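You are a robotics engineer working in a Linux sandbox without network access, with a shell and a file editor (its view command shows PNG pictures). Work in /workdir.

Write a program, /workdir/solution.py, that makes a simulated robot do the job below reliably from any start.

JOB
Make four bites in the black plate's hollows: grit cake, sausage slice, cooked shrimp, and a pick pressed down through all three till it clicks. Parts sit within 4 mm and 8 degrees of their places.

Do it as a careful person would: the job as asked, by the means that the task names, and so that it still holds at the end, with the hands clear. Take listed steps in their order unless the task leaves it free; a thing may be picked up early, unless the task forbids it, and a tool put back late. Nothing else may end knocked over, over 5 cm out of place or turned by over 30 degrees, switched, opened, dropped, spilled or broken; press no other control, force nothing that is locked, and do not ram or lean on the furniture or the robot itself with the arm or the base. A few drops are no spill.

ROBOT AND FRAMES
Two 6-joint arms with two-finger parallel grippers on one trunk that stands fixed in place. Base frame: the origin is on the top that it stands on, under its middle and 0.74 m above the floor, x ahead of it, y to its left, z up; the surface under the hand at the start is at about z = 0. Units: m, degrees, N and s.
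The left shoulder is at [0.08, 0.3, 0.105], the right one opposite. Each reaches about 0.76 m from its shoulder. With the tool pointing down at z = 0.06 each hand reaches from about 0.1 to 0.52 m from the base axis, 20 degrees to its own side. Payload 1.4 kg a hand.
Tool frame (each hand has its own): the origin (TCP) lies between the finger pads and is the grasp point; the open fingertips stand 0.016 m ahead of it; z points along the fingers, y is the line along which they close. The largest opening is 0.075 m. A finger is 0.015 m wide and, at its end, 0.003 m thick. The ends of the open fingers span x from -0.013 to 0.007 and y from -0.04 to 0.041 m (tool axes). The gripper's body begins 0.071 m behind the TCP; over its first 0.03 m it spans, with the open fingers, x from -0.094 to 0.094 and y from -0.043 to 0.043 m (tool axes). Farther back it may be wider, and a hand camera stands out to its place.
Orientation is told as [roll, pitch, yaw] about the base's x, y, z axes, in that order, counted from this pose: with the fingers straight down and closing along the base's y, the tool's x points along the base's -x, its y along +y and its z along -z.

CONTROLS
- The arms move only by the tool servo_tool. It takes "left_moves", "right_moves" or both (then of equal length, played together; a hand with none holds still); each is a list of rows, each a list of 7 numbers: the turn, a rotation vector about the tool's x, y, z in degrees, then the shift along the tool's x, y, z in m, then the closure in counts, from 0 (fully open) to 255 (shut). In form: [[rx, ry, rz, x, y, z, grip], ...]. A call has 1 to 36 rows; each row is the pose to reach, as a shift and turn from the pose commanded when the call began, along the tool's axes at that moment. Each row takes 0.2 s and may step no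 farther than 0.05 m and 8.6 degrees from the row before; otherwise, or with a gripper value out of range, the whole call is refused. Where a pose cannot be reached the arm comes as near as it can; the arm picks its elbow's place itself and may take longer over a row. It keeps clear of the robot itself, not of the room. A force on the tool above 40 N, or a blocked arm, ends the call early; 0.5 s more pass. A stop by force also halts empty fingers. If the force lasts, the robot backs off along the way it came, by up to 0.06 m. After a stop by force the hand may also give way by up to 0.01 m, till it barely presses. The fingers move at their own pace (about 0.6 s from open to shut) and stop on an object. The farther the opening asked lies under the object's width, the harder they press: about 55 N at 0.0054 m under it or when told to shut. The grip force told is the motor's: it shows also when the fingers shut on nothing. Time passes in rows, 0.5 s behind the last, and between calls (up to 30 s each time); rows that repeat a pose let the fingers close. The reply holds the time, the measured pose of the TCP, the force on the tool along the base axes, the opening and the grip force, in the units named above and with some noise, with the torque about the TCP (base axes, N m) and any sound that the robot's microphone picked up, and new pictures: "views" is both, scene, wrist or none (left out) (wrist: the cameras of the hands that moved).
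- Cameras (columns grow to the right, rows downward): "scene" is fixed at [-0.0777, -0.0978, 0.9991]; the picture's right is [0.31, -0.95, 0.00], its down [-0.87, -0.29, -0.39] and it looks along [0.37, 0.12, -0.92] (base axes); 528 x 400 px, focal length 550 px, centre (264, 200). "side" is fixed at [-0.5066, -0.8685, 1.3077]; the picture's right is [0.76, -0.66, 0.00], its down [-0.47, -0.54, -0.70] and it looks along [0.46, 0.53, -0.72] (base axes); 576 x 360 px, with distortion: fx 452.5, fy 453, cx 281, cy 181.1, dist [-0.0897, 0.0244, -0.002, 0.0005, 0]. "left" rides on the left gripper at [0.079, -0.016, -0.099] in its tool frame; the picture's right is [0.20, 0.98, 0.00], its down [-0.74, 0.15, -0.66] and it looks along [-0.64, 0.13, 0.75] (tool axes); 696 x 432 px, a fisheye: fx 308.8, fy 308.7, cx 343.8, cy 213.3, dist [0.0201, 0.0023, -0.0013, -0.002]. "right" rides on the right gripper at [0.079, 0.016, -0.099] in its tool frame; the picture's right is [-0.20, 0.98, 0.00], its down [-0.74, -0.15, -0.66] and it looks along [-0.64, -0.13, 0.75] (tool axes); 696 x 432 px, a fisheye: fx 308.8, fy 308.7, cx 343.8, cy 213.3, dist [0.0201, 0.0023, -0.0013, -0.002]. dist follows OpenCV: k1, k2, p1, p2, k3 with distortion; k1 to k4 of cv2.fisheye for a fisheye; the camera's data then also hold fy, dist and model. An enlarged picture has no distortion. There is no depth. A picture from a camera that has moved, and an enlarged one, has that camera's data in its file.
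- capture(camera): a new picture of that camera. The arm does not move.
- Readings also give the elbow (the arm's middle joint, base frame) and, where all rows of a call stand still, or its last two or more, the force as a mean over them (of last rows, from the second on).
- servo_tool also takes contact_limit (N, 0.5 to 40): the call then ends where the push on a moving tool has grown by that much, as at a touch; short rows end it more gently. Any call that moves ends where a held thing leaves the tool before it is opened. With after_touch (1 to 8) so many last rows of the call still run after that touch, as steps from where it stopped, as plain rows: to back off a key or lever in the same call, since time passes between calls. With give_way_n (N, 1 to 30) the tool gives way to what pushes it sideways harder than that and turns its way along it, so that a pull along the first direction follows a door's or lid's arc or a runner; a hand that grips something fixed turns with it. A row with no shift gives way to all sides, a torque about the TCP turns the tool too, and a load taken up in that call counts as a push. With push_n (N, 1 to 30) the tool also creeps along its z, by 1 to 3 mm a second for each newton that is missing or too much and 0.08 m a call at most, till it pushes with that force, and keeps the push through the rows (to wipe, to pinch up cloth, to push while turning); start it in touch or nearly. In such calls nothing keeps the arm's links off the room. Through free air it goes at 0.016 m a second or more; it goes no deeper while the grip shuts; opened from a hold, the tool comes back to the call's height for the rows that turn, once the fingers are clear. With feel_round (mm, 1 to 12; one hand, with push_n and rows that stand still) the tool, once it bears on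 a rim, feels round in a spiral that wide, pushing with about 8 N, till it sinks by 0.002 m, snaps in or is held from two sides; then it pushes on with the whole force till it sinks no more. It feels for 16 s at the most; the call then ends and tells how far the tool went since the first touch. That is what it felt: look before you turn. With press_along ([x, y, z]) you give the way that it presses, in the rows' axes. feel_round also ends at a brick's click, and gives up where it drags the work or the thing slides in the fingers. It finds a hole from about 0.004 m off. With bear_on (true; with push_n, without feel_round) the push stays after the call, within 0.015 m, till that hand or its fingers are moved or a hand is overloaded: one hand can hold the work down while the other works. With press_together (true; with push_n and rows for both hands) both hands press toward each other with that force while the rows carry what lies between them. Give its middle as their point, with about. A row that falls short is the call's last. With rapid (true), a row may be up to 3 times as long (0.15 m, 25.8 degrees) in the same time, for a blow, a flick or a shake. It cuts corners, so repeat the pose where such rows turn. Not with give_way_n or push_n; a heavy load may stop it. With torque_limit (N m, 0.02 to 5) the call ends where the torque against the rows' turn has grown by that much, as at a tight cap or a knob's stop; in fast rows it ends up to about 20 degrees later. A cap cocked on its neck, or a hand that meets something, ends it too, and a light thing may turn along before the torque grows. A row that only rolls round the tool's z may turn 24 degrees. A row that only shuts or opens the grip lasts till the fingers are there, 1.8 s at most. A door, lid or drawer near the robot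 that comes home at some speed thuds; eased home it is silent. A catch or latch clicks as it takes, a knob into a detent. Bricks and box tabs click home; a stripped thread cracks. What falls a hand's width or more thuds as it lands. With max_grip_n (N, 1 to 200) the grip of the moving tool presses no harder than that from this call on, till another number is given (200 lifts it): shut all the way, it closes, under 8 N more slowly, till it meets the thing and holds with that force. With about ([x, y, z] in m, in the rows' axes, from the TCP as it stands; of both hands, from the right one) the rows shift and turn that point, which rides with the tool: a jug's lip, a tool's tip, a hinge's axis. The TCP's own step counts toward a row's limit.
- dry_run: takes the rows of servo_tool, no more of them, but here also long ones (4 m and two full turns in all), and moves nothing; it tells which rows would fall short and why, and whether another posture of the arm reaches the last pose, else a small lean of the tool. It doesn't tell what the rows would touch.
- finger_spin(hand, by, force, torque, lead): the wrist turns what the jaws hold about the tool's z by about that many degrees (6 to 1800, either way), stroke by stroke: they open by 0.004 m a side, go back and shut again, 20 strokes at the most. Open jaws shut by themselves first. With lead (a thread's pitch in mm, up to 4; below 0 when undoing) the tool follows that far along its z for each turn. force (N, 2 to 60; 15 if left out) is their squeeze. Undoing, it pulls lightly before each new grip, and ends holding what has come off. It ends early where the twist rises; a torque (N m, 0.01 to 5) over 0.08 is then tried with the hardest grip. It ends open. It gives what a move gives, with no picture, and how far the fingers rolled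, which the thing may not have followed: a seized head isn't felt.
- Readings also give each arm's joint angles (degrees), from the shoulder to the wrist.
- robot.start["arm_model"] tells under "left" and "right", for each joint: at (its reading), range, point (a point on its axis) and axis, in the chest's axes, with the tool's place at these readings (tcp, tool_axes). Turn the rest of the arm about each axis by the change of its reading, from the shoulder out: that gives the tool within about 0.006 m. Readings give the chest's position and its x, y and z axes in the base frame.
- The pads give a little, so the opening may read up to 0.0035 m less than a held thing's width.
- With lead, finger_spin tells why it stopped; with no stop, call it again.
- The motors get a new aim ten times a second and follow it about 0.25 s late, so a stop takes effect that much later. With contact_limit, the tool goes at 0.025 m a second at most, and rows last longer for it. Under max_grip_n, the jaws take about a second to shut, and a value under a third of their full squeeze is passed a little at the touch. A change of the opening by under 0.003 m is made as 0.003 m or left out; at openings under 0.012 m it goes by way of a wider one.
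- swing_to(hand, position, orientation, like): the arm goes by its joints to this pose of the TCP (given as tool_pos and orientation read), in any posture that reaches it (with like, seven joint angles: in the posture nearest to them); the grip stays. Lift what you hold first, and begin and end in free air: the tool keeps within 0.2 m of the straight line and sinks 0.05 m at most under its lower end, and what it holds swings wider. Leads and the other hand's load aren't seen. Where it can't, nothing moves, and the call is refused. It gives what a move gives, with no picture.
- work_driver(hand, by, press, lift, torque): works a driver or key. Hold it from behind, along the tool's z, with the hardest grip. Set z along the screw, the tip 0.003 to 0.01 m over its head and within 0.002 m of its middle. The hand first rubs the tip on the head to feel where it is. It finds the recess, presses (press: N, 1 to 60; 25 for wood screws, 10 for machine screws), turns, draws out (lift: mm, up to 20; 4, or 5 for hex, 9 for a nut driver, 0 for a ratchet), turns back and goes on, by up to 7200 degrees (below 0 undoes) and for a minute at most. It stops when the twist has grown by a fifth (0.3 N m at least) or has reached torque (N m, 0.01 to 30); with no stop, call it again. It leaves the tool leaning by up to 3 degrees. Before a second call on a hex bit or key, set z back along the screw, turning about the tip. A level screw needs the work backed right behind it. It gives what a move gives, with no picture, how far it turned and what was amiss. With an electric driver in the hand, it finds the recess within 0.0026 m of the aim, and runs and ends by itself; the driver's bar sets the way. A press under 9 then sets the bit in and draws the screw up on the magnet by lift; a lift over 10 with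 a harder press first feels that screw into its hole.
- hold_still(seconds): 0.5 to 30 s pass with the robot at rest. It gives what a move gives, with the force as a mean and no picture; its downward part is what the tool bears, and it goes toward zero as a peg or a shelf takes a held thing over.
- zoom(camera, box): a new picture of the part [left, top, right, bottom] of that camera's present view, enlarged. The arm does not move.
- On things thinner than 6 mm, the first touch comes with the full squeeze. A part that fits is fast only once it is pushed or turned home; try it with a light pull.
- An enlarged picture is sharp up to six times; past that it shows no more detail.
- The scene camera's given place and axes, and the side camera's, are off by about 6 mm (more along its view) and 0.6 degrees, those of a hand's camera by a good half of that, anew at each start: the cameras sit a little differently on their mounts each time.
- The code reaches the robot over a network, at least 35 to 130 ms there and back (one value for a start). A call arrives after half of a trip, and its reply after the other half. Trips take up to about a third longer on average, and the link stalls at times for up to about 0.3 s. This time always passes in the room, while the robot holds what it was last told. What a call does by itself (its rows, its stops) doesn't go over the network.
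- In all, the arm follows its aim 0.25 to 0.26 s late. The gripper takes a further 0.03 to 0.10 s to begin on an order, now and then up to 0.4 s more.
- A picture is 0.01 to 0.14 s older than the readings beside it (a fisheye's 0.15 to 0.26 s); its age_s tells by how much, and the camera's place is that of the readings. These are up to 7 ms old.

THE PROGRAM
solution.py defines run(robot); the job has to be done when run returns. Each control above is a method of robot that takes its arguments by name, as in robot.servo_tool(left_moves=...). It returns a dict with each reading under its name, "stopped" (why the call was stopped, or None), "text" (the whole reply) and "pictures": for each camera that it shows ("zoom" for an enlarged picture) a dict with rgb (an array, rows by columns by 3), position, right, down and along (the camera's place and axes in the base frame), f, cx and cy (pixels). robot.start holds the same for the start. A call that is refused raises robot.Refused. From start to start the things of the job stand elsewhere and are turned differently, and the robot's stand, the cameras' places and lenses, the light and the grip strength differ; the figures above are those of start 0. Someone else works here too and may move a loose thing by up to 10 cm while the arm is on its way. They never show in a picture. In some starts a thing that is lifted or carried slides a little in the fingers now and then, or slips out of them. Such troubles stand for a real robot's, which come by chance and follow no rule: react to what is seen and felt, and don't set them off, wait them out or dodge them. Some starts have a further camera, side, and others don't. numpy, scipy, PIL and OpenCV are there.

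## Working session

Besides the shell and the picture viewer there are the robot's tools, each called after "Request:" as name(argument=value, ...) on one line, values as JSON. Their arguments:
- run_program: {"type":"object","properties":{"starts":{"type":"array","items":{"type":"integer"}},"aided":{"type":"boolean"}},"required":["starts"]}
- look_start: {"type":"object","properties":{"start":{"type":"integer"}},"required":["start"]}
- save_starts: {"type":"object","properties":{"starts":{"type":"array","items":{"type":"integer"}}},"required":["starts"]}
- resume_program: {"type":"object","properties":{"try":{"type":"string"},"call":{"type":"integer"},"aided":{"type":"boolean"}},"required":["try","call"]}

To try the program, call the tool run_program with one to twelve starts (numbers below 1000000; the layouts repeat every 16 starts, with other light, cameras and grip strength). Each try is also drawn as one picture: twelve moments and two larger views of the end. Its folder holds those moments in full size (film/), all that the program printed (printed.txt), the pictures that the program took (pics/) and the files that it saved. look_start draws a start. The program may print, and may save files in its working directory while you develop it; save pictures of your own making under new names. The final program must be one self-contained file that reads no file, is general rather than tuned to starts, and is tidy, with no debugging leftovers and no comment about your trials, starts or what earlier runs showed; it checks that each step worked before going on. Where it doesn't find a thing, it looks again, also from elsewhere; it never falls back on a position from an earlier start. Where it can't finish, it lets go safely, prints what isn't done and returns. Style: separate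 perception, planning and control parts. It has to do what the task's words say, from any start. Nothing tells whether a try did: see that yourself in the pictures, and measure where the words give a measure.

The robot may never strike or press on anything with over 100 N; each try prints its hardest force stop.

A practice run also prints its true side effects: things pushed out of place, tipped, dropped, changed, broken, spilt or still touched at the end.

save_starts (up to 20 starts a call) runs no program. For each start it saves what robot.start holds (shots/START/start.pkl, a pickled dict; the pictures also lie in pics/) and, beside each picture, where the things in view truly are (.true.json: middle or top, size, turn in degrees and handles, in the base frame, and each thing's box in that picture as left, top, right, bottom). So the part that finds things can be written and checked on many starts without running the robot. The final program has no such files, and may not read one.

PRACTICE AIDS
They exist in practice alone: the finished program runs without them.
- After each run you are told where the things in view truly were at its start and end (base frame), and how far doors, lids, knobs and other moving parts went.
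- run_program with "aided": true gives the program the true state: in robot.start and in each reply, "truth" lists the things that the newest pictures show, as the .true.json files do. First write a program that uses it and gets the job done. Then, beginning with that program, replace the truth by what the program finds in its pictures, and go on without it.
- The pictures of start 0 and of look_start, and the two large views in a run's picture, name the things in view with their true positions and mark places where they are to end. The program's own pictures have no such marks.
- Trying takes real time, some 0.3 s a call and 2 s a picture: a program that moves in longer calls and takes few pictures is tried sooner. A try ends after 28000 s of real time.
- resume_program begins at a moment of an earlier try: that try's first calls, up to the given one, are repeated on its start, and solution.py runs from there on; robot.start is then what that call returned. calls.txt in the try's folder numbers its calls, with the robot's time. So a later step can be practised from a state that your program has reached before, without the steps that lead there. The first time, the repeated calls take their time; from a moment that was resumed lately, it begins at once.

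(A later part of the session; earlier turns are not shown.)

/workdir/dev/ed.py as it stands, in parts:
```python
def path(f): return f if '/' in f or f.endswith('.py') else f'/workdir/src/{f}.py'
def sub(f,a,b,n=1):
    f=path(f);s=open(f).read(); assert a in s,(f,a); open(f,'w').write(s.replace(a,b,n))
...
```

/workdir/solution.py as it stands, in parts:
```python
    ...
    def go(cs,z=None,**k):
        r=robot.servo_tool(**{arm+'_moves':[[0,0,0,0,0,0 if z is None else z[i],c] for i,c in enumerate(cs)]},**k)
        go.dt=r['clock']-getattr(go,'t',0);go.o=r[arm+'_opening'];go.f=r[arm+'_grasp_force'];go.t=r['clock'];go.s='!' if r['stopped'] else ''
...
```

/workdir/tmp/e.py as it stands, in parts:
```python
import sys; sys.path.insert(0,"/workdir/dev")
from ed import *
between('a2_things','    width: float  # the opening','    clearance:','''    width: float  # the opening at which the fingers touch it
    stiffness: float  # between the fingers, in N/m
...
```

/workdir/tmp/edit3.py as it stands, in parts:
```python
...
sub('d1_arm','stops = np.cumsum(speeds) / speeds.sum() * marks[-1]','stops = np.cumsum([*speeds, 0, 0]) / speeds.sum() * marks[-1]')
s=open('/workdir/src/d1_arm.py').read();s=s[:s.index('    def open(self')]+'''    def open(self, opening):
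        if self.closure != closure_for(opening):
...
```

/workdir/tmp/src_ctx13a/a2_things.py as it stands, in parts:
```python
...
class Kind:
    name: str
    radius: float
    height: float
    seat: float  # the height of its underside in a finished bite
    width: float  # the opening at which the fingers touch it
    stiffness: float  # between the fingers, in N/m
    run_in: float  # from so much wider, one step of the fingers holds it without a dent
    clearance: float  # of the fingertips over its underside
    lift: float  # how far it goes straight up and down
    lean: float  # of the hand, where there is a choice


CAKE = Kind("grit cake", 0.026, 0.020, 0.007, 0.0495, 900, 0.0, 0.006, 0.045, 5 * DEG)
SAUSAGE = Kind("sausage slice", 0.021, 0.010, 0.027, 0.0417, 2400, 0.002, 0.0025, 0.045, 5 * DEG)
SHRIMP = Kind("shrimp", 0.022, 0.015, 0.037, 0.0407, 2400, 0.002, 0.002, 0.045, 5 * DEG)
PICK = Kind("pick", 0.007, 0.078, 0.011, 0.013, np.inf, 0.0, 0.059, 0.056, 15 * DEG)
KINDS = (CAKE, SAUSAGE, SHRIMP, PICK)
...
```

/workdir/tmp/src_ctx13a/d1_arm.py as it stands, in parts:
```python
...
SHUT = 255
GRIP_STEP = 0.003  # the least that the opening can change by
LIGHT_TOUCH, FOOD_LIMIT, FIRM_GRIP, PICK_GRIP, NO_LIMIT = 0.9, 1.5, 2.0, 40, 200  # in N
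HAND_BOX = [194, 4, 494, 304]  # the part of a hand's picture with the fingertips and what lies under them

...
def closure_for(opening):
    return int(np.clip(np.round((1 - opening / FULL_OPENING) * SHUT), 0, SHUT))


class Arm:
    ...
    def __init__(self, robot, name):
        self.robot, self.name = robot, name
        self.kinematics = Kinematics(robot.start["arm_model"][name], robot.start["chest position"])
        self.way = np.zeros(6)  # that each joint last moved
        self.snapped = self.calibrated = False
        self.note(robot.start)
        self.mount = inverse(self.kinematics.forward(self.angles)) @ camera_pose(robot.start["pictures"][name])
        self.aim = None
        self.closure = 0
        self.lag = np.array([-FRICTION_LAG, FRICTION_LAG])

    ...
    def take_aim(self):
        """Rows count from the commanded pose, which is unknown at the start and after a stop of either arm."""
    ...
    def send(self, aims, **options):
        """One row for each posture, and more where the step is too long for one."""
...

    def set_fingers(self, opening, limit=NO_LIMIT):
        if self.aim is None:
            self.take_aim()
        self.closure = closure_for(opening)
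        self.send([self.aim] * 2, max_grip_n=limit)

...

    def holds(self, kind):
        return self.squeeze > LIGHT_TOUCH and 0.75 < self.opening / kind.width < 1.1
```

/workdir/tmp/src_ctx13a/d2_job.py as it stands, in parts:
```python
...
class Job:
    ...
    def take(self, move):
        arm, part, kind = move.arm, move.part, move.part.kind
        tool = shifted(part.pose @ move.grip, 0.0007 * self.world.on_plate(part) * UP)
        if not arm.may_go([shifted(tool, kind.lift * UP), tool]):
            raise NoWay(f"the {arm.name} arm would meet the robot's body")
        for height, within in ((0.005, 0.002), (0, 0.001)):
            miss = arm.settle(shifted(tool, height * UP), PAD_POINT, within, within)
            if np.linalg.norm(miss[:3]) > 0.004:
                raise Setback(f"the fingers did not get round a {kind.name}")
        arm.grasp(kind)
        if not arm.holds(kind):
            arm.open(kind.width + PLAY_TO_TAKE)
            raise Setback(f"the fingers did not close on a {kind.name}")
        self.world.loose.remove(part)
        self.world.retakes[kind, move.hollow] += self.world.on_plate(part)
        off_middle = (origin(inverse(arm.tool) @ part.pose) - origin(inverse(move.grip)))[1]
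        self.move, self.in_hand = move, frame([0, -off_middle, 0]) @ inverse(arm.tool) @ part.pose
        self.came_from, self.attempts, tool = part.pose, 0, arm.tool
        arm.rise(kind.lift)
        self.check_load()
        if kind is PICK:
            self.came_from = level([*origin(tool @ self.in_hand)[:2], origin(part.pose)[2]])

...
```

```bash
cd /workdir && cat dev/ed.py && python - <<'E'
import sys; sys.path.insert(0,'/workdir/dev')
from ed import *
sub('a2_things','''    stiffness: float  # between the fingers, in N/m
    run_in: float  # from so much wider, one step of the fingers holds it without a dent
''','''    force: float  # with which the fingers shut on it, in N; 0 where shutting may dent it
''')
sub('a2_things','0.0495, 900, 0.0,','0.0495, 2.5,')
sub('a2_things','0.0417, 2400, 0.002,','0.042, 0,')
sub('a2_things','0.0407, 2400, 0.002,','0.0408, 0,')
sub('a2_things','0.013, np.inf, 0.0,','0.013, 40,')
sub('d1_arm','''LIGHT_TOUCH, FOOD_LIMIT, FIRM_GRIP, PICK_GRIP, NO_LIMIT = 0.9, 1.5, 2.0, 40, 200  # in N
''','''RUN_IN = 0.0013  # from so much wider than firm food, one step holds it without a dent
FOOD_STIFFNESS = 2200  # in N/m
LIGHT_TOUCH, FIRM_GRIP, NO_LIMIT = 0.9, 1.7, 200  # in N
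''')
sub('d1_arm','        self.closure = 0\n','        self.closure, self.limit = 0, NO_LIMIT\n')
s=open('/workdir/src/d1_arm.py').read()
a=s.index('    def set_fingers(');b=s.index('    def holds(')
s=s[:a]+'''    def set_fingers(self, opening, limit):
        if self.aim is None:
            self.take_aim()
        self.closure, self.limit = closure_for(opening), limit
        self.send([self.aim] * 3, max_grip_n=limit)

    def open(self, opening):
        """A limit on the grip stays until the fingers have let go."""
        if self.closure != closure_for(opening):
            self.set_fingers(opening, self.limit if self.closure == SHUT else NO_LIMIT)

    def close(self, opening, limit=NO_LIMIT):
        """The robot may take a soft part's give for its loss and stop, which does no harm here."""
        with contextlib.suppress(Setback):
            self.set_fingers(opening, limit)
        self.squeeze = np.mean([self.squeeze, self.robot.hold_still(seconds=0.5)[f"{self.name}_grasp_force"]])

    def pinch(self, width):
        """A step of the fingers from a touch would dent firm food, so they take a single one from just outside it."""
        self.close(width + RUN_IN)
        if self.squeeze < LIGHT_TOUCH and self.opening > width:
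            self.close(self.opening - 0.8 * GRIP_STEP)

    def grasp(self, kind):
        """Closes on a part; while the hold is too light, anew from where the part was felt. Tells whether it is held."""
        width = kind.width
        for _ in range(7):
            if kind.force:
                self.close(0, kind.force)
            else:
                self.pinch(width)
            if self.squeeze > FIRM_GRIP or self.opening < 0.75 * kind.width:
                break
            width = self.opening + self.squeeze / FOOD_STIFFNESS
            self.open(width + RUN_IN + 2 * GRIP_STEP)
        return self.holds(kind)

'''+s[b:]
open('/workdir/src/d1_arm.py','w').write(s)
sub('d2_job','''        arm.grasp(kind)
        if not arm.holds(kind):
''','''        if not arm.grasp(kind):
''')
E
for s in 20 12 25; do grep -n -B8 'did not get round' runs/056_start$s/trace.txt | cut -c1-200; done; grep -n -E 'MOVE|SETBACK|NOWAY|BARRED|survey|measure shri' runs/056_start35/trace.txt | tail -n 42 | cut -c1-170
```

```text
def path(f): return f if '/' in f or f.endswith('.py') else f'/workdir/src/{f}.py'
def sub(f,a,b,n=1):
    f=path(f);s=open(f).read(); assert a in s,(f,a); open(f,'w').write(s.replace(a,b,n))
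def between(f,a,b,new):
    f=path(f);s=open(f).read();i=s.index(a);j=s.index(b,i) if b else len(s);open(f,'w').write(s[:i]+new+s[j:])
70-162 224   plate d [-0.3 0.1 -0.0 0.0 -0.0 0.0] sup 0.90
71-162 224   measure grit [0.272 -0.270 0.007] d [0.1 -0.4 -0.0 0.0] sup 0.82 cand 0.00 vs true [-0.6 1.1 -0.0] tilt 0
72-162 224 PLACED grit cake 3 [0.4 0.1 7.0] 
73-162 224 MOVE grit cake left [0.584 0.107 -0.000] -> 2 cost 1.1 lean -35
74-169 238   measure grit [0.587 0.109 -0.001] d [2.6 1.4 -1.2 0.0] sup 0.88 cand 0.88 vs true [-3.3 -2.4 -1.2] tilt 0
75-169 238 LEFT LOOSE grit cake 2 [-307.2 306.5 -0.8] 
76-173 244   settle [0.6 0.3 1.7 -0.1 -0.1 -0.1] calls 3
77-174 246   settle [-1.2 0.5 -5.2 0.3 0.5 0.1] calls 1
78:174 246 SETBACK the fingers did not get round a grit cake
139-270 335   measure grit [0.168 0.085 0.007] d [0.2 -0.5 0.0 -0.0] sup 0.83 cand 0.00 vs true [-0.4 -0.5 0.0] tilt 0
140-271 335   measure grit [0.250 -0.048 0.007] d [-0.2 -0.3 -0.0 -0.0] sup 0.86 cand 0.00 vs true [-0.2 0.6 -0.0] tilt 0
141-271 335 survey plate [0.189 0.052 0.000] -57.8 card [0.510 0.086 0.000] [1, 4, 4, 4] spots 12
142-271 335   bites [1, 1, 0, 1] strays []
143-271 335 MOVE grit cake left [0.644 0.369 -0.000] -> 2 cost 4.2 lean -44
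144-275 347   measure grit [0.647 0.369 0.001] d [3.1 0.3 1.4 -0.0] sup 0.83 cand 0.91 vs true [-0.4 2.2 1.3] tilt 0
145-275 347 LEFT LOOSE grit cake 2 [-63.0 557.0 1.3] 
146-277 350   settle [-1.4 -0.3 -5.8 -0.0 0.6 -0.1] calls 1
147:277 350 SETBACK the fingers did not get round a grit cake
128-252 319   settle [0.3 0.8 -0.3 0.3 -0.0 0.1] calls 1
129-256 323   plate d [-0.7 0.5 -0.0 -0.0 -0.0 -0.0] sup 0.93
130-256 323   measure grit [0.325 0.186 0.007] d [-0.1 -1.0 0.1 0.0] sup 0.93 cand 0.00 vs true [0.0 -0.1 0.1] tilt 0
131-256 323 PLACED grit cake 1 [1.0 -0.1 7.0] 
132-256 323 MOVE sausage slice left [0.613 0.400 -0.000] -> 0 cost 2.8 lean 28
133-261 334   measure saus [0.608 0.400 -0.000] d [-4.6 0.0 -0.0 -0.0] sup 0.82 cand 0.86 vs true [1.6 1.7 -0.3] tilt 0
134-261 334 LEFT LOOSE sausage slice 0 [-145.1 275.3 -0.3] 
135-263 337   settle [-0.2 -0.7 -5.5 -0.3 0.2 -0.1] calls 1
136:263 337 SETBACK the fingers did not get round a sausage slice
370:696 943   measure shri [0.199 -0.010 0.037] d [-3.7 -1.4 -0.0 -7.9] sup 0.52 cand 0.00 vs true [-77.1 -5.6 -0.0] tilt 0 yaw -127
374:700 943   measure shri [0.207 -0.087 0.037] d [-0.4 -0.4 0.0 0.7] sup 0.89 cand 0.00 vs true [0.2 -2.5 0.0] tilt 0 yaw 0
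375:700 943 survey plate [0.201 0.030 -0.000] -86.7 card [0.445 0.057 0.000] [0, 0, 1, 3] spots 12
377:707 953   measure shri [0.198 0.066 0.037] d [-0.3 -2.8 0.0 39.6] sup 0.41 cand 0.00 vs true [79.8 -1.5 0.0] tilt 0 yaw -80
378:708 953   measure shri [0.199 -0.010 0.037] d [-3.7 -1.4 -0.0 -8.9] sup 0.53 cand 0.00 vs true [-77.1 -5.6 -0.0] tilt 0 yaw -128
379:715 960   measure shri [0.198 0.067 0.037] d [-0.2 -2.6 0.0 38.0] sup 0.42 cand 0.00 vs true [79.7 -1.5 0.0] tilt 0 yaw -82
380:716 960   measure shri [0.199 -0.010 0.037] d [-3.7 -1.4 -0.0 -8.0] sup 0.54 cand 0.00 vs true [-77.1 -5.6 -0.0] tilt 0 yaw -127
381:722 967   measure shri [0.198 0.067 0.037] d [-0.3 -2.7 0.0 39.0] sup 0.41 cand 0.00 vs true [79.8 -1.5 0.0] tilt 0 yaw -81
382:723 967   measure shri [0.201 -0.003 0.037] d [-1.8 5.6 -0.0 87.6] sup 0.44 cand 0.00 vs true [-84.0 -3.3 -0.0] tilt 0 yaw -31
383:725 967   measure shri [0.172 0.053 0.037] d [-26.4 -16.2 -0.0 102.0] sup 0.37 cand 0.00 vs true [91.8 -28.4 -0.0] tilt 0 yaw -18
384:725 967   measure shri [0.178 0.059 0.039] d [-6.3 -5.3 0.0 1.7] sup 0.32 cand 0.37 vs true [86.2 -21.6 2.2] tilt 0 yaw -16
385:726 967   measure shri [0.187 -0.008 0.037] d [-15.9 0.2 -0.0 120.6] sup 0.33 cand 0.00 vs true [-79.4 -17.7 -0.0] tilt 0 yaw 2
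386:733 982   measure shri [0.198 0.067 0.037] d [-0.2 -2.6 0.0 38.7] sup 0.41 cand 0.00 vs true [79.7 -1.4 0.0] tilt 0 yaw -81
387:734 982   measure shri [0.199 -0.010 0.037] d [-3.6 -1.4 -0.0 -8.9] sup 0.52 cand 0.00 vs true [-77.1 -5.6 -0.0] tilt 0 yaw -128
388:736 982   measure shri [0.232 -0.053 0.037] d [29.1 -44.2 -0.0 -168.6] sup 0.10 cand 0.00 vs true [-32.5 24.6 -0.0] tilt 0 yaw 72
389:736 982   measure shri [0.275 0.016 0.005] d [5.0 2.0 0.0 0.0] sup 0.00 cand 0.10 vs true [-9.5 -79.5 1.0] tilt 0 yaw -28
390:742 989   measure shri [0.198 0.066 0.037] d [-0.5 -2.8 0.0 39.1] sup 0.46 cand 0.00 vs true [79.8 -1.8 0.0] tilt 0 yaw -81
391:743 989   measure shri [0.199 -0.010 0.037] d [-3.7 -1.4 -0.0 -8.3] sup 0.52 cand 0.00 vs true [-77.1 -5.6 -0.0] tilt 0 yaw -127
392:753 1003   measure shri [0.198 0.067 0.037] d [-0.2 -2.7 0.0 33.8] sup 0.44 cand 0.00 vs true [79.7 -1.4 0.0] tilt 0 yaw -86
393:754 1003   measure shri [0.199 -0.010 0.037] d [-3.8 -1.2 -0.0 -12.3] sup 0.55 cand 0.00 vs true [-77.3 -5.7 -0.0] tilt 0 yaw -131
394:761 1011   measure shri [0.198 0.067 0.037] d [-0.3 -2.6 0.0 37.2] sup 0.43 cand 0.00 vs true [79.7 -1.5 0.0] tilt 0 yaw -83
395:762 1011   measure shri [0.199 -0.010 0.037] d [-3.6 -1.4 -0.0 -8.8] sup 0.53 cand 0.00 vs true [-77.1 -5.6 -0.0] tilt 0 yaw -128
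396:763 1011   measure shri [0.698 0.103 0.003] d [11.8 -2.2 -0.7 12.1] sup 0.80 cand 0.75 vs true [-71.5 348.4 -0.7] tilt 0 yaw -120
397:763 1011 MOVE shrimp left [0.364 -0.068 0.004] -> 2 cost 0.6 lean -15
398:766 1019   measure shri [0.364 -0.068 0.004] d [0.7 0.1 -0.3 0.2] sup 0.83 cand 0.90 vs true [1.4 0.1 -0.2] tilt 0 yaw -0
411:786 1050   measure shri [0.203 -0.009 0.037] d [0.6 0.0 0.1 -0.2] sup 0.59 cand 0.00 vs true [-1.1 -0.3 0.1] tilt 0 yaw -1
413:786 1050 SETBACK a shrimp lies out of reach
417:796 1063   measure shri [0.198 0.067 0.037] d [-0.3 -2.6 0.0 37.7] sup 0.41 cand 0.00 vs true [-76.5 -1.4 0.0] tilt 0 yaw -82
420:799 1063   measure shri [0.203 -0.009 0.037] d [-0.6 -0.5 0.0 0.6] sup 0.92 cand 0.00 vs true [-0.7 -1.0 0.0] tilt 0 yaw -1
421:800 1063   measure shri [0.207 -0.087 0.037] d [-0.5 -0.4 0.0 0.6] sup 0.89 cand 0.00 vs true [0.2 -2.6 0.0] tilt 0 yaw 0
422:800 1063 survey plate [0.201 0.030 -0.000] -86.7 card [0.445 0.057 0.000] [0, 0, 1, 3] spots 12
424:800 1063 SETBACK a shrimp lies out of reach
428:806 1063   measure shri [0.198 0.067 0.037] d [-0.1 -2.5 0.0 34.8] sup 0.45 cand 0.00 vs true [-76.6 -1.1 0.0] tilt 0 yaw -85
431:809 1063   measure shri [0.203 -0.009 0.037] d [-0.5 -0.5 0.0 0.5] sup 0.91 cand 0.00 vs true [-0.7 -1.0 0.0] tilt 0 yaw -1
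432:810 1063   measure shri [0.207 -0.087 0.037] d [-0.4 -0.4 0.0 0.7] sup 0.90 cand 0.00 vs true [0.2 -2.5 0.0] tilt 0 yaw 0
433:810 1063 survey plate [0.201 0.030 -0.000] -86.7 card [0.445 0.057 0.000] [0, 0, 1, 3] spots 12
435:810 1063 SETBACK a shrimp lies out of reach
439:816 1063   measure shri [0.198 0.067 0.037] d [-0.3 -2.7 0.0 39.5] sup 0.43 cand 0.00 vs true [-76.4 -1.4 0.0] tilt 0 yaw -81
442:819 1063   measure shri [0.203 -0.009 0.037] d [-0.5 -0.4 0.0 0.5] sup 0.92 cand 0.00 vs true [-0.7 -1.0 0.0] tilt 0 yaw -1
443:820 1063   measure shri [0.207 -0.087 0.037] d [-0.5 -0.4 0.0 0.7] sup 0.89 cand 0.00 vs true [0.2 -2.5 0.0] tilt 0 yaw 1
444:820 1063 survey plate [0.201 0.030 -0.000] -86.7 card [0.445 0.057 0.000] [0, 0, 1, 3] spots 12
446:820 1063 SETBACK a shrimp lies out of reach
```

```bash
cd /workdir && cat src/b2_find.py src/b5_measure.py && cat tmp/near8.py tmp/plan8.py
```

```text
def rounded_box(x, y, half_length, half_width, corner):
    """Distance from a rectangle with rounded corners, negative inside."""
    return upright_distance(abs(x) - half_length + corner, abs(y) - half_width + corner) - corner


def find_plate(top):
    """The best match for the plate and its score."""
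    grey = ramp(-top.yellow, 0.06, 0.15) * ramp(-top.light, -0.25, 0.0)

    def outline(x, y):
        return rounded_box(x, y, *PLATE_SIZE[:2] / 2, PLATE_CORNER)

    def between_hollows(x, y):
        return np.min([np.hypot(x - hollow[0], y) for hollow in HOLLOWS], axis=0) > HOLLOW_RADIUS

    yaws = np.arange(-180, 0, 3) * DEG
    scores = [top.response(grey * (1 + ramp(-top.light, 0.0, 0.3)) / 2, 0.19, lambda x, y: (outline(x, y) < 0) & between_hollows(x, y),
                           lambda x, y: abs(outline(x, y) - 0.008) < 0.008, yaw, 2) for yaw in yaws]
    pose, score = top.peaks(scores, -1, 0.1, yaws)[0]
    return shifted(pose, -top.height * UP), score


def find_card(top):
    """The middle of the recipe card's lower edge, with x towards the wall, and its score."""
    white = ramp(-top.yellow, 0.04, 0.11) * ramp(top.light, -0.35, -0.15)

    def inside(x, y):
        return (x > 0) & (x < 0.13) & (abs(y) < CARD_WIDTH / 2) & ((x < 0.03) | (abs(y) < 0.04))

    def outside(x, y):
        return (x > -0.012) & (x < 0.03) & (abs(y) < CARD_WIDTH / 2 + 0.04) & ~inside(x, y)

    yaws = np.arange(-30, 31, 3) * DEG
    return top.peaks([top.response(white, 0.27, inside, outside, yaw, 2) for yaw in yaws], -1, 0.1, yaws)[0]


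def shrimp_cover(x, y, grow=0.0):
    """Whether points of a shrimp's own frame lie under it."""
    discs = [*SHRIMP_BALLS, [*SHRIMP_FAN.mean(0), 0.0065]]
    return np.min([np.hypot(x - disc[0], y - disc[1]) - disc[3] for disc in discs], axis=0) < grow


def find_parts(view, table):
    """Everything that looks like a part, best first."""
    found = []

    def add(kind, top, foot, scores, least, yaws=(0.0,)):
        for pose, score in top.peaks(scores, least, 1.6 * kind.radius + 0.01, yaws):
            found.append(Part(kind, shifted(pose, (foot - top.height) * UP), score))

    for kind in (CAKE, SAUSAGE):
        top = TopView(view, kind.height, table)
        if kind is CAKE:
            looks = [ramp(top.yellow - top.red, 0.06, 0.18)]
        else:
            looks = [ramp(top.red, 0.12, 0.3), ramp(np.hypot(top.red, top.yellow), 0.06, 0.16) * (top.yellow < top.red + 0.02)]
        disc = np.max([top.disc_response(look, kind.radius * np.array([0.3, 0.9]), kind.radius * np.array([1.15, 1.5]))
                       for look in looks], axis=0)
        hole = top.disc_response(top.light, (0.006, 0.011), (0, 0.0025))
        hole = cv2.dilate(ramp(hole, 0.05, 0.3), np.ones((5, 5)))
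        add(kind, top, 0.0, [disc * (0.3 + 0.7 * hole)], 0.4)

    top = TopView(view, TRAY_FLOOR + 0.009, table)
    orange = ramp(top.red, 0.05, 0.25) * ramp(top.light, -0.9, -0.5)
    yaws = np.arange(0, 360, 12) * DEG
    add(SHRIMP, top, TRAY_FLOOR, [top.response(orange, 0.035, shrimp_cover, lambda x, y: ~shrimp_cover(x, y, 0.001) & shrimp_cover(x, y, 0.009), yaw)
                                  for yaw in yaws], 0.4, yaws)

    top = TopView(view, HOLDER_FLOOR + PICK_HEAD, table)
    head = top.disc_response(ramp(top.red, 0.45, 0.8), (0, 0.006), (0.013, 0.018))
    add(PICK, top, HOLDER_FLOOR, [head], 0.4)
    return sorted(found, key=lambda part: -part.score)


SURE, VERY_SURE = 0.5, 0.75  # the share of its edges that must be met for a thing that is expected, and for a new one


def trial_turns(kind, most=24):
    return np.arange(-most, most + 1, 8) * DEG if kind is SHRIMP else (0.0,)


def measure_part(view, part, reach, height_doubt=0.001, most_turn=24):
    """A part that stands within reach of where it is expected. Its score is the share of its edges that were met."""
    shape = SHRIMP_ON_SLICE if part.kind is SHRIMP and origin(part.pose)[2] > 0.03 else SHAPES[part.kind]
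    pose = search(view, shape, part.pose, reach, trial_turns(part.kind, most_turn))[0]
    fit = refine(view, shape, pose, spread(0.01, height_doubt, 0.1, 20 if part.kind is SHRIMP else 0.01))
    return Part(part.kind, level(origin(fit.pose), heading(fit.pose)), fit.support)


def measure_held(view, part, tool, opening):
    """A part in the fingers, which may have slid and turned between the pads."""
    shape, across, upward = HELD_SHAPES[part.kind], tool[:3, 1], part.pose[:3, 2]
    if part.kind is SHRIMP:
        shape = shape.squashed(across @ part.pose[:3, :3], np.clip(opening / SHRIMP_WIDTH, 0.8, 1))
    axes = np.column_stack([np.cross(across, upward), across, upward])
    lever = apply(tool, PAD_POINT) - origin(part.pose)
    turns = np.array({SHRIMP: (0.5, 1, 6), PICK: (1.5, 4, 0.01)}.get(part.kind, (0.01,) * 3)) * DEG
    freedom = np.block([[axes, np.cross(lever, axes.T).T], [0 * axes, axes]]) * [0.0007, 0.0007, 0.002, *turns]
    if part.kind is PICK:
        starts, reaches = shifted(part.pose, np.outer([0, -0.004, -0.008], upward)), (24, 16, 10, 6, 4, 3, 3)
    else:
        starts, reaches = [part.pose, search(view, shape, part.pose, 0.01, trial_turns(part.kind))[0]], (10, 6, 4, 3, 3)
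    fit = best_fit(refine(view, shape, start, freedom @ freedom.T, reaches, part.pose) for start in starts)
    return Part(part.kind, fit.pose, fit.support)


def measure_plate(view, plate):
    """The plate in a hand's view, near where it is expected."""
    pose = search(view, PLATE_SHAPE, plate, 0.012)[0]
    return refine(view, PLATE_SHAPE, pose, spread(0.004, 0.0015, 0.1, 1))


def solids(parts):
    return [piece for part in parts for piece in HELD_SHAPES[part.kind].solid(part.pose)]


def is_among(part, others):
    return any(apart(part.pose, other.pose) < 0.02 for other in others)
import sys; sys.path.insert(0,"/workdir/tmp")
from plan8 import *
arms,W=world(11)
p=min([p for p in W.loose if p.kind is SAUSAGE],key=lambda p:np.linalg.norm(origin(p.pose)[:2]-[0.132,-0.38]));print(origin(p.pose))
K=arms[0].kinematics;sp=W.space(K,p);print(K.base,apply(K.stand,K.base))
L=[l for l in pickle.load(open(f'runs/041_start11/log.pkl','rb')) if l['tag']=='near'][0]['out'];print(apply(L[0][8],K.base),L[0][9]/DEG)
for i in (0,1,2):
  for j in range(50,62):
    tl=p.pose@grips(SAUSAGE)[i,j];Q=K.solve(np.array([tl,hover(tl,SAUSAGE)]));r=sp.rate(Q,0.0578)[0]
    ce,ra,wa,_=sp.balls(Q[:1],0.0578,());dd=np.array([(prism_distance([pr],ce)-ra)[0]/wa for pr in sp.prisms]);k=np.unravel_index(dd.argmin(),dd.shape)
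    print(round(LEANS[i]/DEG),round(SPINS[j]/DEG),(Q/DEG).round().tolist(),r.round(2),(K.margin(Q)/DEG).round(),'ball',k[1],origin(sp.prisms[k[0]].pose).round(3),sp.prisms[k[0]].half.round(3))
import sys; sys.path.insert(0,"/workdir/tmp")
from plan2 import *
import lib
def setup(s,xy,kind):
    arms,W=world(s)
    P=[p for p in W.loose if p.kind is PICK]
    if len(P)==3:
        d=origin(P[2].pose)-origin(P[1].pose);W.loose.append(Part(PICK,shifted(P[2].pose,d)));W.stands.append(post(level((origin(P[2].pose)+d)*[1,1,0]),*STANDS[PICK]))
    p=min([p for p in W.loose if p.kind is kind],key=lambda p:np.linalg.norm(origin(p.pose)[:2]-xy));p.pose=level([*xy,0]);return arms,W,p
if __name__=='__main__':
  arms,W,p=setup(4,[0.615,-0.477],SAUSAGE);K=arms[0].kinematics;sp=W.space(K,p)
  S=np.arange(-10,75,5)
  for play in (0.018,0.012):
    print('play',play,'       ',' '.join('%7d'%s for s in S))
    for cant in(0,-4,-7):
      for lean in(30,34,38,42,46):
        lib.LEANS,lib.CANTS,lib.SPINS=np.array([lean*DEG]),np.array([cant*DEG]),S*DEG;grips.cache_clear();tl=p.pose@grips(SAUSAGE)[0]
        Q,Q2=K.solve(tl),K.solve(hover(tl,SAUSAGE));r,r2=sp.rate(Q,0.039+play)[0],sp.rate(Q2,0.039+play)[0]
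        print('cant %2d lean %2d'%(cant,lean),' '.join('%3.0f/%-3s'%(a*10,'%.0f'%(b*10) if q[2]>13.3*DEG else 'x') if a>-1 else '   -   ' for a,b,q in zip(r,r2,Q2)))
```

```bash
cd /workdir && ls src dev && wc -l src/* && cat src/a2_things.py src/d1_arm.py
```

```text
dev:
build.sh
ed.py
exp2.py
exp3.py
exp_head.py
kin.py
lib.py
log.py
show.py
trace.py
u.py

src:
a2_things.py
a_geometry.py
b0_shapes.py
b1_view.py
b2_find.py
b3_fit.py
b4_calibrate.py
b5_measure.py
c1_kinematics.py
c2_room.py
c3_world.py
c4_moves.py
d1_arm.py
d2_job.py
   47 src/a2_things.py
  111 src/a_geometry.py
  112 src/b0_shapes.py
  133 src/b1_view.py
   74 src/b2_find.py
   68 src/b3_fit.py
   57 src/b4_calibrate.py
   46 src/b5_measure.py
   97 src/c1_kinematics.py
  148 src/c2_room.py
  132 src/c3_world.py
  135 src/c4_moves.py
  243 src/d1_arm.py
  418 src/d2_job.py
 1821 total


@dataclass(frozen=True)
class Kind:
    name: str
    radius: float
    height: float
    seat: float  # the height of its underside in a finished bite
    width: float  # the opening at which the fingers touch it
    force: float  # with which the fingers shut on it, in N; 0 where shutting may dent it
    clearance: float  # of the fingertips over its underside
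    lift: float  # how far it goes straight up and down
    lean: float  # of the hand, where there is a choice


CAKE = Kind("grit cake", 0.026, 0.020, 0.007, 0.0495, 2.5, 0.006, 0.045, 5 * DEG)
SAUSAGE = Kind("sausage slice", 0.021, 0.010, 0.027, 0.042, 0, 0.0025, 0.045, 5 * DEG)
SHRIMP = Kind("shrimp", 0.022, 0.015, 0.037, 0.0408, 0, 0.002, 0.045, 5 * DEG)
PICK = Kind("pick", 0.007, 0.078, 0.011, 0.013, 40, 0.059, 0.056, 15 * DEG)
KINDS = (CAKE, SAUSAGE, SHRIMP, PICK)

# The recipe card's steps: which part goes into which hollows, counted from the left.
STEPS = [(CAKE, (0, 1, 2, 3)), *[(kind, hollows) for hollows in ((0,), (1, 2, 3)) for kind in KINDS[1:]]]
SHRIMP_MIDDLE, SHRIMP_WIDTH = np.array([0.0008, 0.0019, 0]), 0.041  # between fingers that just touch it
SHRIMP_TURN = 119 * DEG  # of its open side from the plate's x, as the card draws it

PLATE_SIZE = np.array([0.324, 0.092, 0.012])
PLATE_CORNER = 0.0203
HOLLOWS = np.array([[x, 0, 0] for x in (-0.117, -0.039, 0.039, 0.117)])  # the plate's x points to the robot's right
HOLLOW_RADIUS = 0.0295
HOLE_RADIUS = 0.0033
TRAY_FLOOR, HOLDER_FLOOR = 0.004, 0.005
STANDS = {SHRIMP: (0.05, 0.0), PICK: (0.032, 0.03)}  # radius and height of the piece of tray or holder under one part
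PICK_HEAD = 0.069  # its middle, from the tip
CARD_WIDTH, CARD_LENGTH, CARD_LEAN = 0.42, 0.297, 32 * DEG
WALL_BEHIND_CARD = 0.19

FULL_OPENING = 0.075
FINGERS_DOWN = np.diag([-1.0, 1.0, -1.0])
PAD_POINT = np.array([-0.001, 0, 0.012])  # in tool axes; it meets a held part's axis


@dataclass(eq=False)
class Part:
    kind: Kind
    pose: np.ndarray
    score: float = 0.0


# ========================================================================================= control

BACKLASH = np.array([0.16, 0.04, 0.01, 0.03, 0.07, 0.04]) * DEG
FRICTION_LAG = np.array([0.24, 0.53, 0.55, 0.55, 0.48, 0.38]) * DEG + BACKLASH
STIFFNESS = np.array([80, 150, 70, 40, 20, 10])
RUN_UPS = np.array(list(itertools.product(*[[-1.9, -1.2, -0.7, 0.7, 1.2, 1.9]] * 5, [0.8]))) * DEG
ROW_SHIFT, ROW_TURN, MOST_ROWS = 0.04, 7 * DEG, 36
SHUT = 255
GRIP_STEP = 0.003  # the least that the opening can change by
RUN_IN = 0.0013  # from so much wider than firm food, one step holds it without a dent
FOOD_STIFFNESS = 2200  # in N/m
LIGHT_TOUCH, FIRM_GRIP, NO_LIMIT = 0.9, 1.7, 200  # in N
HAND_BOX = [194, 4, 494, 304]  # the part of a hand's picture with the fingertips and what lies under them


class Setback(Exception):
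    """A step did not go as planned; a fresh look may mend it."""


class NoWay(Setback):
    """A move could not be made, but nothing has been upset; another choice may do."""


def closure_for(opening):
    return int(np.clip(np.round((1 - opening / FULL_OPENING) * SHUT), 0, SHUT))


class Arm:
    """Moves one arm by its joints, making up for their friction."""

    def __init__(self, robot, name):
        self.robot, self.name = robot, name
        self.kinematics = Kinematics(robot.start["arm_model"][name], robot.start["chest position"])
        self.way = np.zeros(6)  # that each joint last moved
        self.snapped = self.calibrated = False
        self.note(robot.start)
        self.mount = inverse(self.kinematics.forward(self.angles)) @ camera_pose(robot.start["pictures"][name])
        self.aim = None
        self.closure, self.limit = 0, NO_LIMIT
        self.lag = np.array([-FRICTION_LAG, FRICTION_LAG])

    def note(self, reply):
        axes = Rotation.from_euler("xyz", reply[f"{self.name}_orientation"], degrees=True).as_matrix() @ FINGERS_DOWN
        self.angles = self.kinematics.inverse(frame(reply[f"{self.name}_tool_pos"], axes)) - BACKLASH * self.way
        self.opening = reply[f"{self.name}_opening"]
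        self.squeeze = reply[f"{self.name}_grasp_force"]
        self.snapped |= any(sound in str(reply.get("heard")) for sound in ("snap", "click"))

    @property
    def tool(self):
        return self.kinematics.tool(self.angles)

    def take_aim(self):
        """Rows count from the commanded pose, which is unknown at the start and after a stop of either arm."""
        angles = np.clip(self.angles, self.kinematics.low + 2 * DEG, self.kinematics.high - 2 * DEG)
        pose = self.kinematics.forward(angles)
        orientation = Rotation.from_matrix(pose[:3, :3] @ FINGERS_DOWN).as_euler("xyz", degrees=True)
        try:
            self.note(self.robot.swing_to(hand=self.name, position=origin(pose).tolist(), orientation=orientation.tolist()))
        except self.robot.Refused:
            self.note(self.robot.hold_still(seconds=0.5))
        self.aim = angles

    def rows(self, aims):
        steps = inverse(self.kinematics.forward(self.aim)) @ self.kinematics.forward(aims)
        poses = np.hstack([unwound(turn_vector(steps)) / DEG, origin(steps)])
        return {f"{self.name}_moves": [[*pose, self.closure] for pose in poses.tolist()]}

    def first_barred(self, postures):
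        """The index of the first of these postures that the robot would not let the arm reach, if any."""
        if self.aim is None:
            self.take_aim()
        try:
            short = re.search(r"fall short: row (\d+)", self.robot.dry_run(**self.rows(postures))["text"])
        except self.robot.Refused:
            return 0
        return int(short[1]) - 1 if short else None

    def barred_leg(self, route):
        each = MOST_ROWS // (len(route) - 1)
        index = self.first_barred(np.vstack([np.linspace(*leg, each + 1)[1:] for leg in zip(route, route[1:])]))
        return None if index is None else index // each

    def may_go(self, tools):
        """Whether the robot lets the arm go to these poses, and a little nearer to its body."""
        out, across = self.kinematics.bearings(self.angles[0])
        postures = self.kinematics.solve(np.array([shifted(tool, 0.004 * way) for tool in tools for way in (-out, across, -across)]))
        postures = postures[self.kinematics.margin(postures) > 2 * DEG]
        return len(postures) > 0 and self.first_barred(postures) is None

    def send(self, aims, **options):
        """One row for each posture, and more where the step is too long for one."""
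        aims = np.clip([self.aim, *aims], self.kinematics.low + 1.5 * DEG, self.kinematics.high - 1.5 * DEG)
        counts = 1 + (self.effort(aims) / 1.15).astype(int)
        aims = np.vstack([np.linspace(first, second, count + 1)[1:] for first, second, count in zip(aims, aims[1:], counts)])
        for batch in np.array_split(aims, 1 + (len(aims) - 1) // MOST_ROWS):
            try:
                reply = self.robot.servo_tool(**self.rows(batch), **options)
            except self.robot.Refused as refusal:
                self.aim = None
                raise Setback(f"the {self.name} arm's move was refused: {refusal}")
            self.note(reply)
            self.aim = batch[-1]
            if reply["stopped"] or "out of reach" in reply["text"]:
                self.aim = None
                raise Setback(f"the {self.name} arm stopped: {reply['stopped'] or 'out of reach'}")

    def effort(self, path):
        """How many rows each step of a path is worth."""
        poses = self.kinematics.forward(path)
        steps = difference(poses[1:], poses[:-1])
        return np.max([np.linalg.norm(steps[:, :3], axis=1) / ROW_SHIFT, np.linalg.norm(steps[:, 3:], axis=1) / ROW_TURN,
                       abs(np.diff(path, axis=0)).max(1) / ROW_TURN], axis=0)

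    def follow(self, path, still=0.12 * DEG):
        """Goes through postures; each joint that moves is led by its lag in that direction."""
        if self.aim is None:
            self.take_aim()
        aims, last = [self.aim], self.angles
        for angles in path:
            moving = (abs(angles - last) > still) | (np.sign(angles - last) == self.way)
            self.way, last = np.where(moving, np.sign(angles - last), self.way), np.where(moving, angles, last)
            aims.append(np.where(moving, angles + np.where(self.way > 0, self.lag[1], self.lag[0]), aims[-1]))
        self.send(aims[1:] + aims[-1:])

    def travel(self, route):
        """Along straight lines in the joints, gathering and losing speed gently."""
        fine = np.vstack([np.linspace(first, second, 40) for first, second in zip([self.angles, *route[1:-1]], route[1:])])
        marks = np.r_[0, np.cumsum(self.effort(fine) + 1e-9)]
        count = int(marks[-1]) + 3
        speeds = np.minimum(np.minimum(np.arange(1, count + 1), np.arange(count, 0, -1)), 3)
        stops = np.cumsum([*speeds, 0, 0]) / speeds.sum() * marks[-1]
        self.follow(np.column_stack([np.interp(stops, marks, column) for column in fine.T]))

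    def line(self, tool, step):
        """Postures on the straight way to a pose of the tool."""
        change = difference(tool, self.tool)
        count = 1 + int(max(np.linalg.norm(change[:3]) / step, np.linalg.norm(change[3:]) / (3 * DEG)))
        path = self.kinematics.solve(nudged(self.tool, np.outer(np.arange(1, count + 1) / count, change)))
        if self.kinematics.margin(path).min() < 0:
            raise Setback(f"the {self.name} arm cannot reach there")
        return path

    def slide(self, tool, step=0.012):
        self.follow(self.line(tool, step))

    def rise(self, height, slope=0.0):
        """Up as far as the arm can, and away from the shoulder by slope."""
        way = UP + slope * self.kinematics.bearings(self.angles[0])[0]
        path = self.kinematics.solve(shifted(self.tool, np.outer(np.linspace(0, height, 2 + int(height / 0.008))[1:], way)))
        self.follow(path[np.logical_and.accumulate((self.kinematics.margin(path) > 2 * DEG) & (path[:, 2] > 10 * DEG))])

    def withdraw(self, height):
        """Up out of the work to this height; outward as well where the way straight up is barred."""
        for slope in (0, 0.4, 1.0):
            with contextlib.suppress(Setback):
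                return self.rise(max(height - origin(self.tool)[2], 0.005), slope)

    def settle(self, tool, point=(0, 0, 0), sideways=0.0007, upright=0.0015, tries=7, blocked=0.005):
        """Brings a point of the tool to its place from above with all joints sliding, which repeats well.

        Returns the miss. It does not try again where the tool stays higher than blocked.
        """
        goal, spot = self.line(tool, 1.0)[-1], frame(point)
        motion = difference(self.kinematics.tool(goal + 1e-5 * np.eye(6)) @ spot, self.kinematics.tool(goal) @ spot).T / 1e-5
        moves = RUN_UPS @ motion[:3].T
        run_up = RUN_UPS[np.argmin(np.linalg.norm(moves[:, :2], axis=1) + 0.3 * abs(moves[:, 2] - 0.007))]
        weights = 1 / np.array([0.0003] * 3 + [0.3 * DEG] * 3)
        gain = np.linalg.pinv(np.vstack([motion * weights[:, None], np.eye(6) / (0.15 * DEG)]))[:, :6] * weights
        sides = (run_up < 0).astype(int), np.arange(6)
        for _ in range(tries):
            lead_in = self.line(self.kinematics.tool(goal + run_up), 0.015)
            self.follow([*lead_in, *(goal + np.outer([1, 0.6, 0.3, 0.1, 0], run_up))])
            miss = difference(tool @ spot, self.tool @ spot)
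            if miss[2] < -blocked:
                break
            self.lag[sides] = np.clip(self.lag[sides] + 0.5 * gain @ miss, *np.sort(np.outer([0, 2.2], -np.sign(run_up) * FRICTION_LAG), axis=0))
            if np.linalg.norm(miss[:2]) < sideways and abs(miss[2]) < upright:
                break
        return miss

    def press(self, tool, forces):
        """Presses straight down from this pose, harder step by step, until something clicks. Tells whether it did."""
        drift = np.zeros(6)
        for force in forces:
            drift[2] = difference(self.tool, tool)[2] - 0.001
            angles = self.kinematics.solve(nudged(tool, drift))
            torques = -force * self.kinematics.jacobian(angles)[2]
            aim = angles + torques / STIFFNESS + np.clip(torques / 0.5, -1, 1) * FRICTION_LAG
            self.send(self.aim + np.outer([1 / 3, 2 / 3, 1, 1, 1], aim - self.aim))
            if self.snapped:
                break
            drift += [0.6, 0.6, 0, 0.4, 0.4, 0.4] * difference(tool, self.tool)
        self.send(np.linspace(self.aim, self.angles, 4)[1:])
        return self.snapped

    def snapshot(self):
        return Snapshot(self.robot.zoom(camera=self.name, box=HAND_BOX)["pictures"]["zoom"], self.angles, self.opening)

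    def look(self):
        return hand_view(self.snapshot(), self.kinematics, self.mount)

    def set_fingers(self, opening, limit):
        if self.aim is None:
            self.take_aim()
        self.closure, self.limit = closure_for(opening), limit
        self.send([self.aim] * 3, max_grip_n=limit)

    def open(self, opening):
        """A limit on the grip stays until the fingers have let go."""
        if self.closure != closure_for(opening):
            self.set_fingers(opening, self.limit if self.closure == SHUT else NO_LIMIT)

    def close(self, opening, limit=NO_LIMIT):
        """The robot may take a soft part's give for its loss and stop, which does no harm here."""
        with contextlib.suppress(Setback):
            self.set_fingers(opening, limit)
        self.squeeze = np.mean([self.squeeze, self.robot.hold_still(seconds=0.5)[f"{self.name}_grasp_force"]])

    def pinch(self, width):
        """A step of the fingers from a touch would dent firm food, so they take a single one from just outside it."""
        self.close(width + RUN_IN)
        if self.squeeze < LIGHT_TOUCH and self.opening > width:
            self.close(self.opening - 0.8 * GRIP_STEP)

    def grasp(self, kind):
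        """Closes on a part; while the hold is too light, anew from where the part was felt. Tells whether it is held."""
        width = kind.width
        for _ in range(7):
            if kind.force:
                self.close(0, kind.force)
            else:
                self.pinch(width)
            if self.squeeze > FIRM_GRIP or self.opening < 0.75 * kind.width:
                break
            width = self.opening + self.squeeze / FOOD_STIFFNESS
            self.open(width + RUN_IN + 2 * GRIP_STEP)
        return self.holds(kind)

    def holds(self, kind):
        return self.squeeze > LIGHT_TOUCH and 0.75 < self.opening / kind.width < 1.1
```

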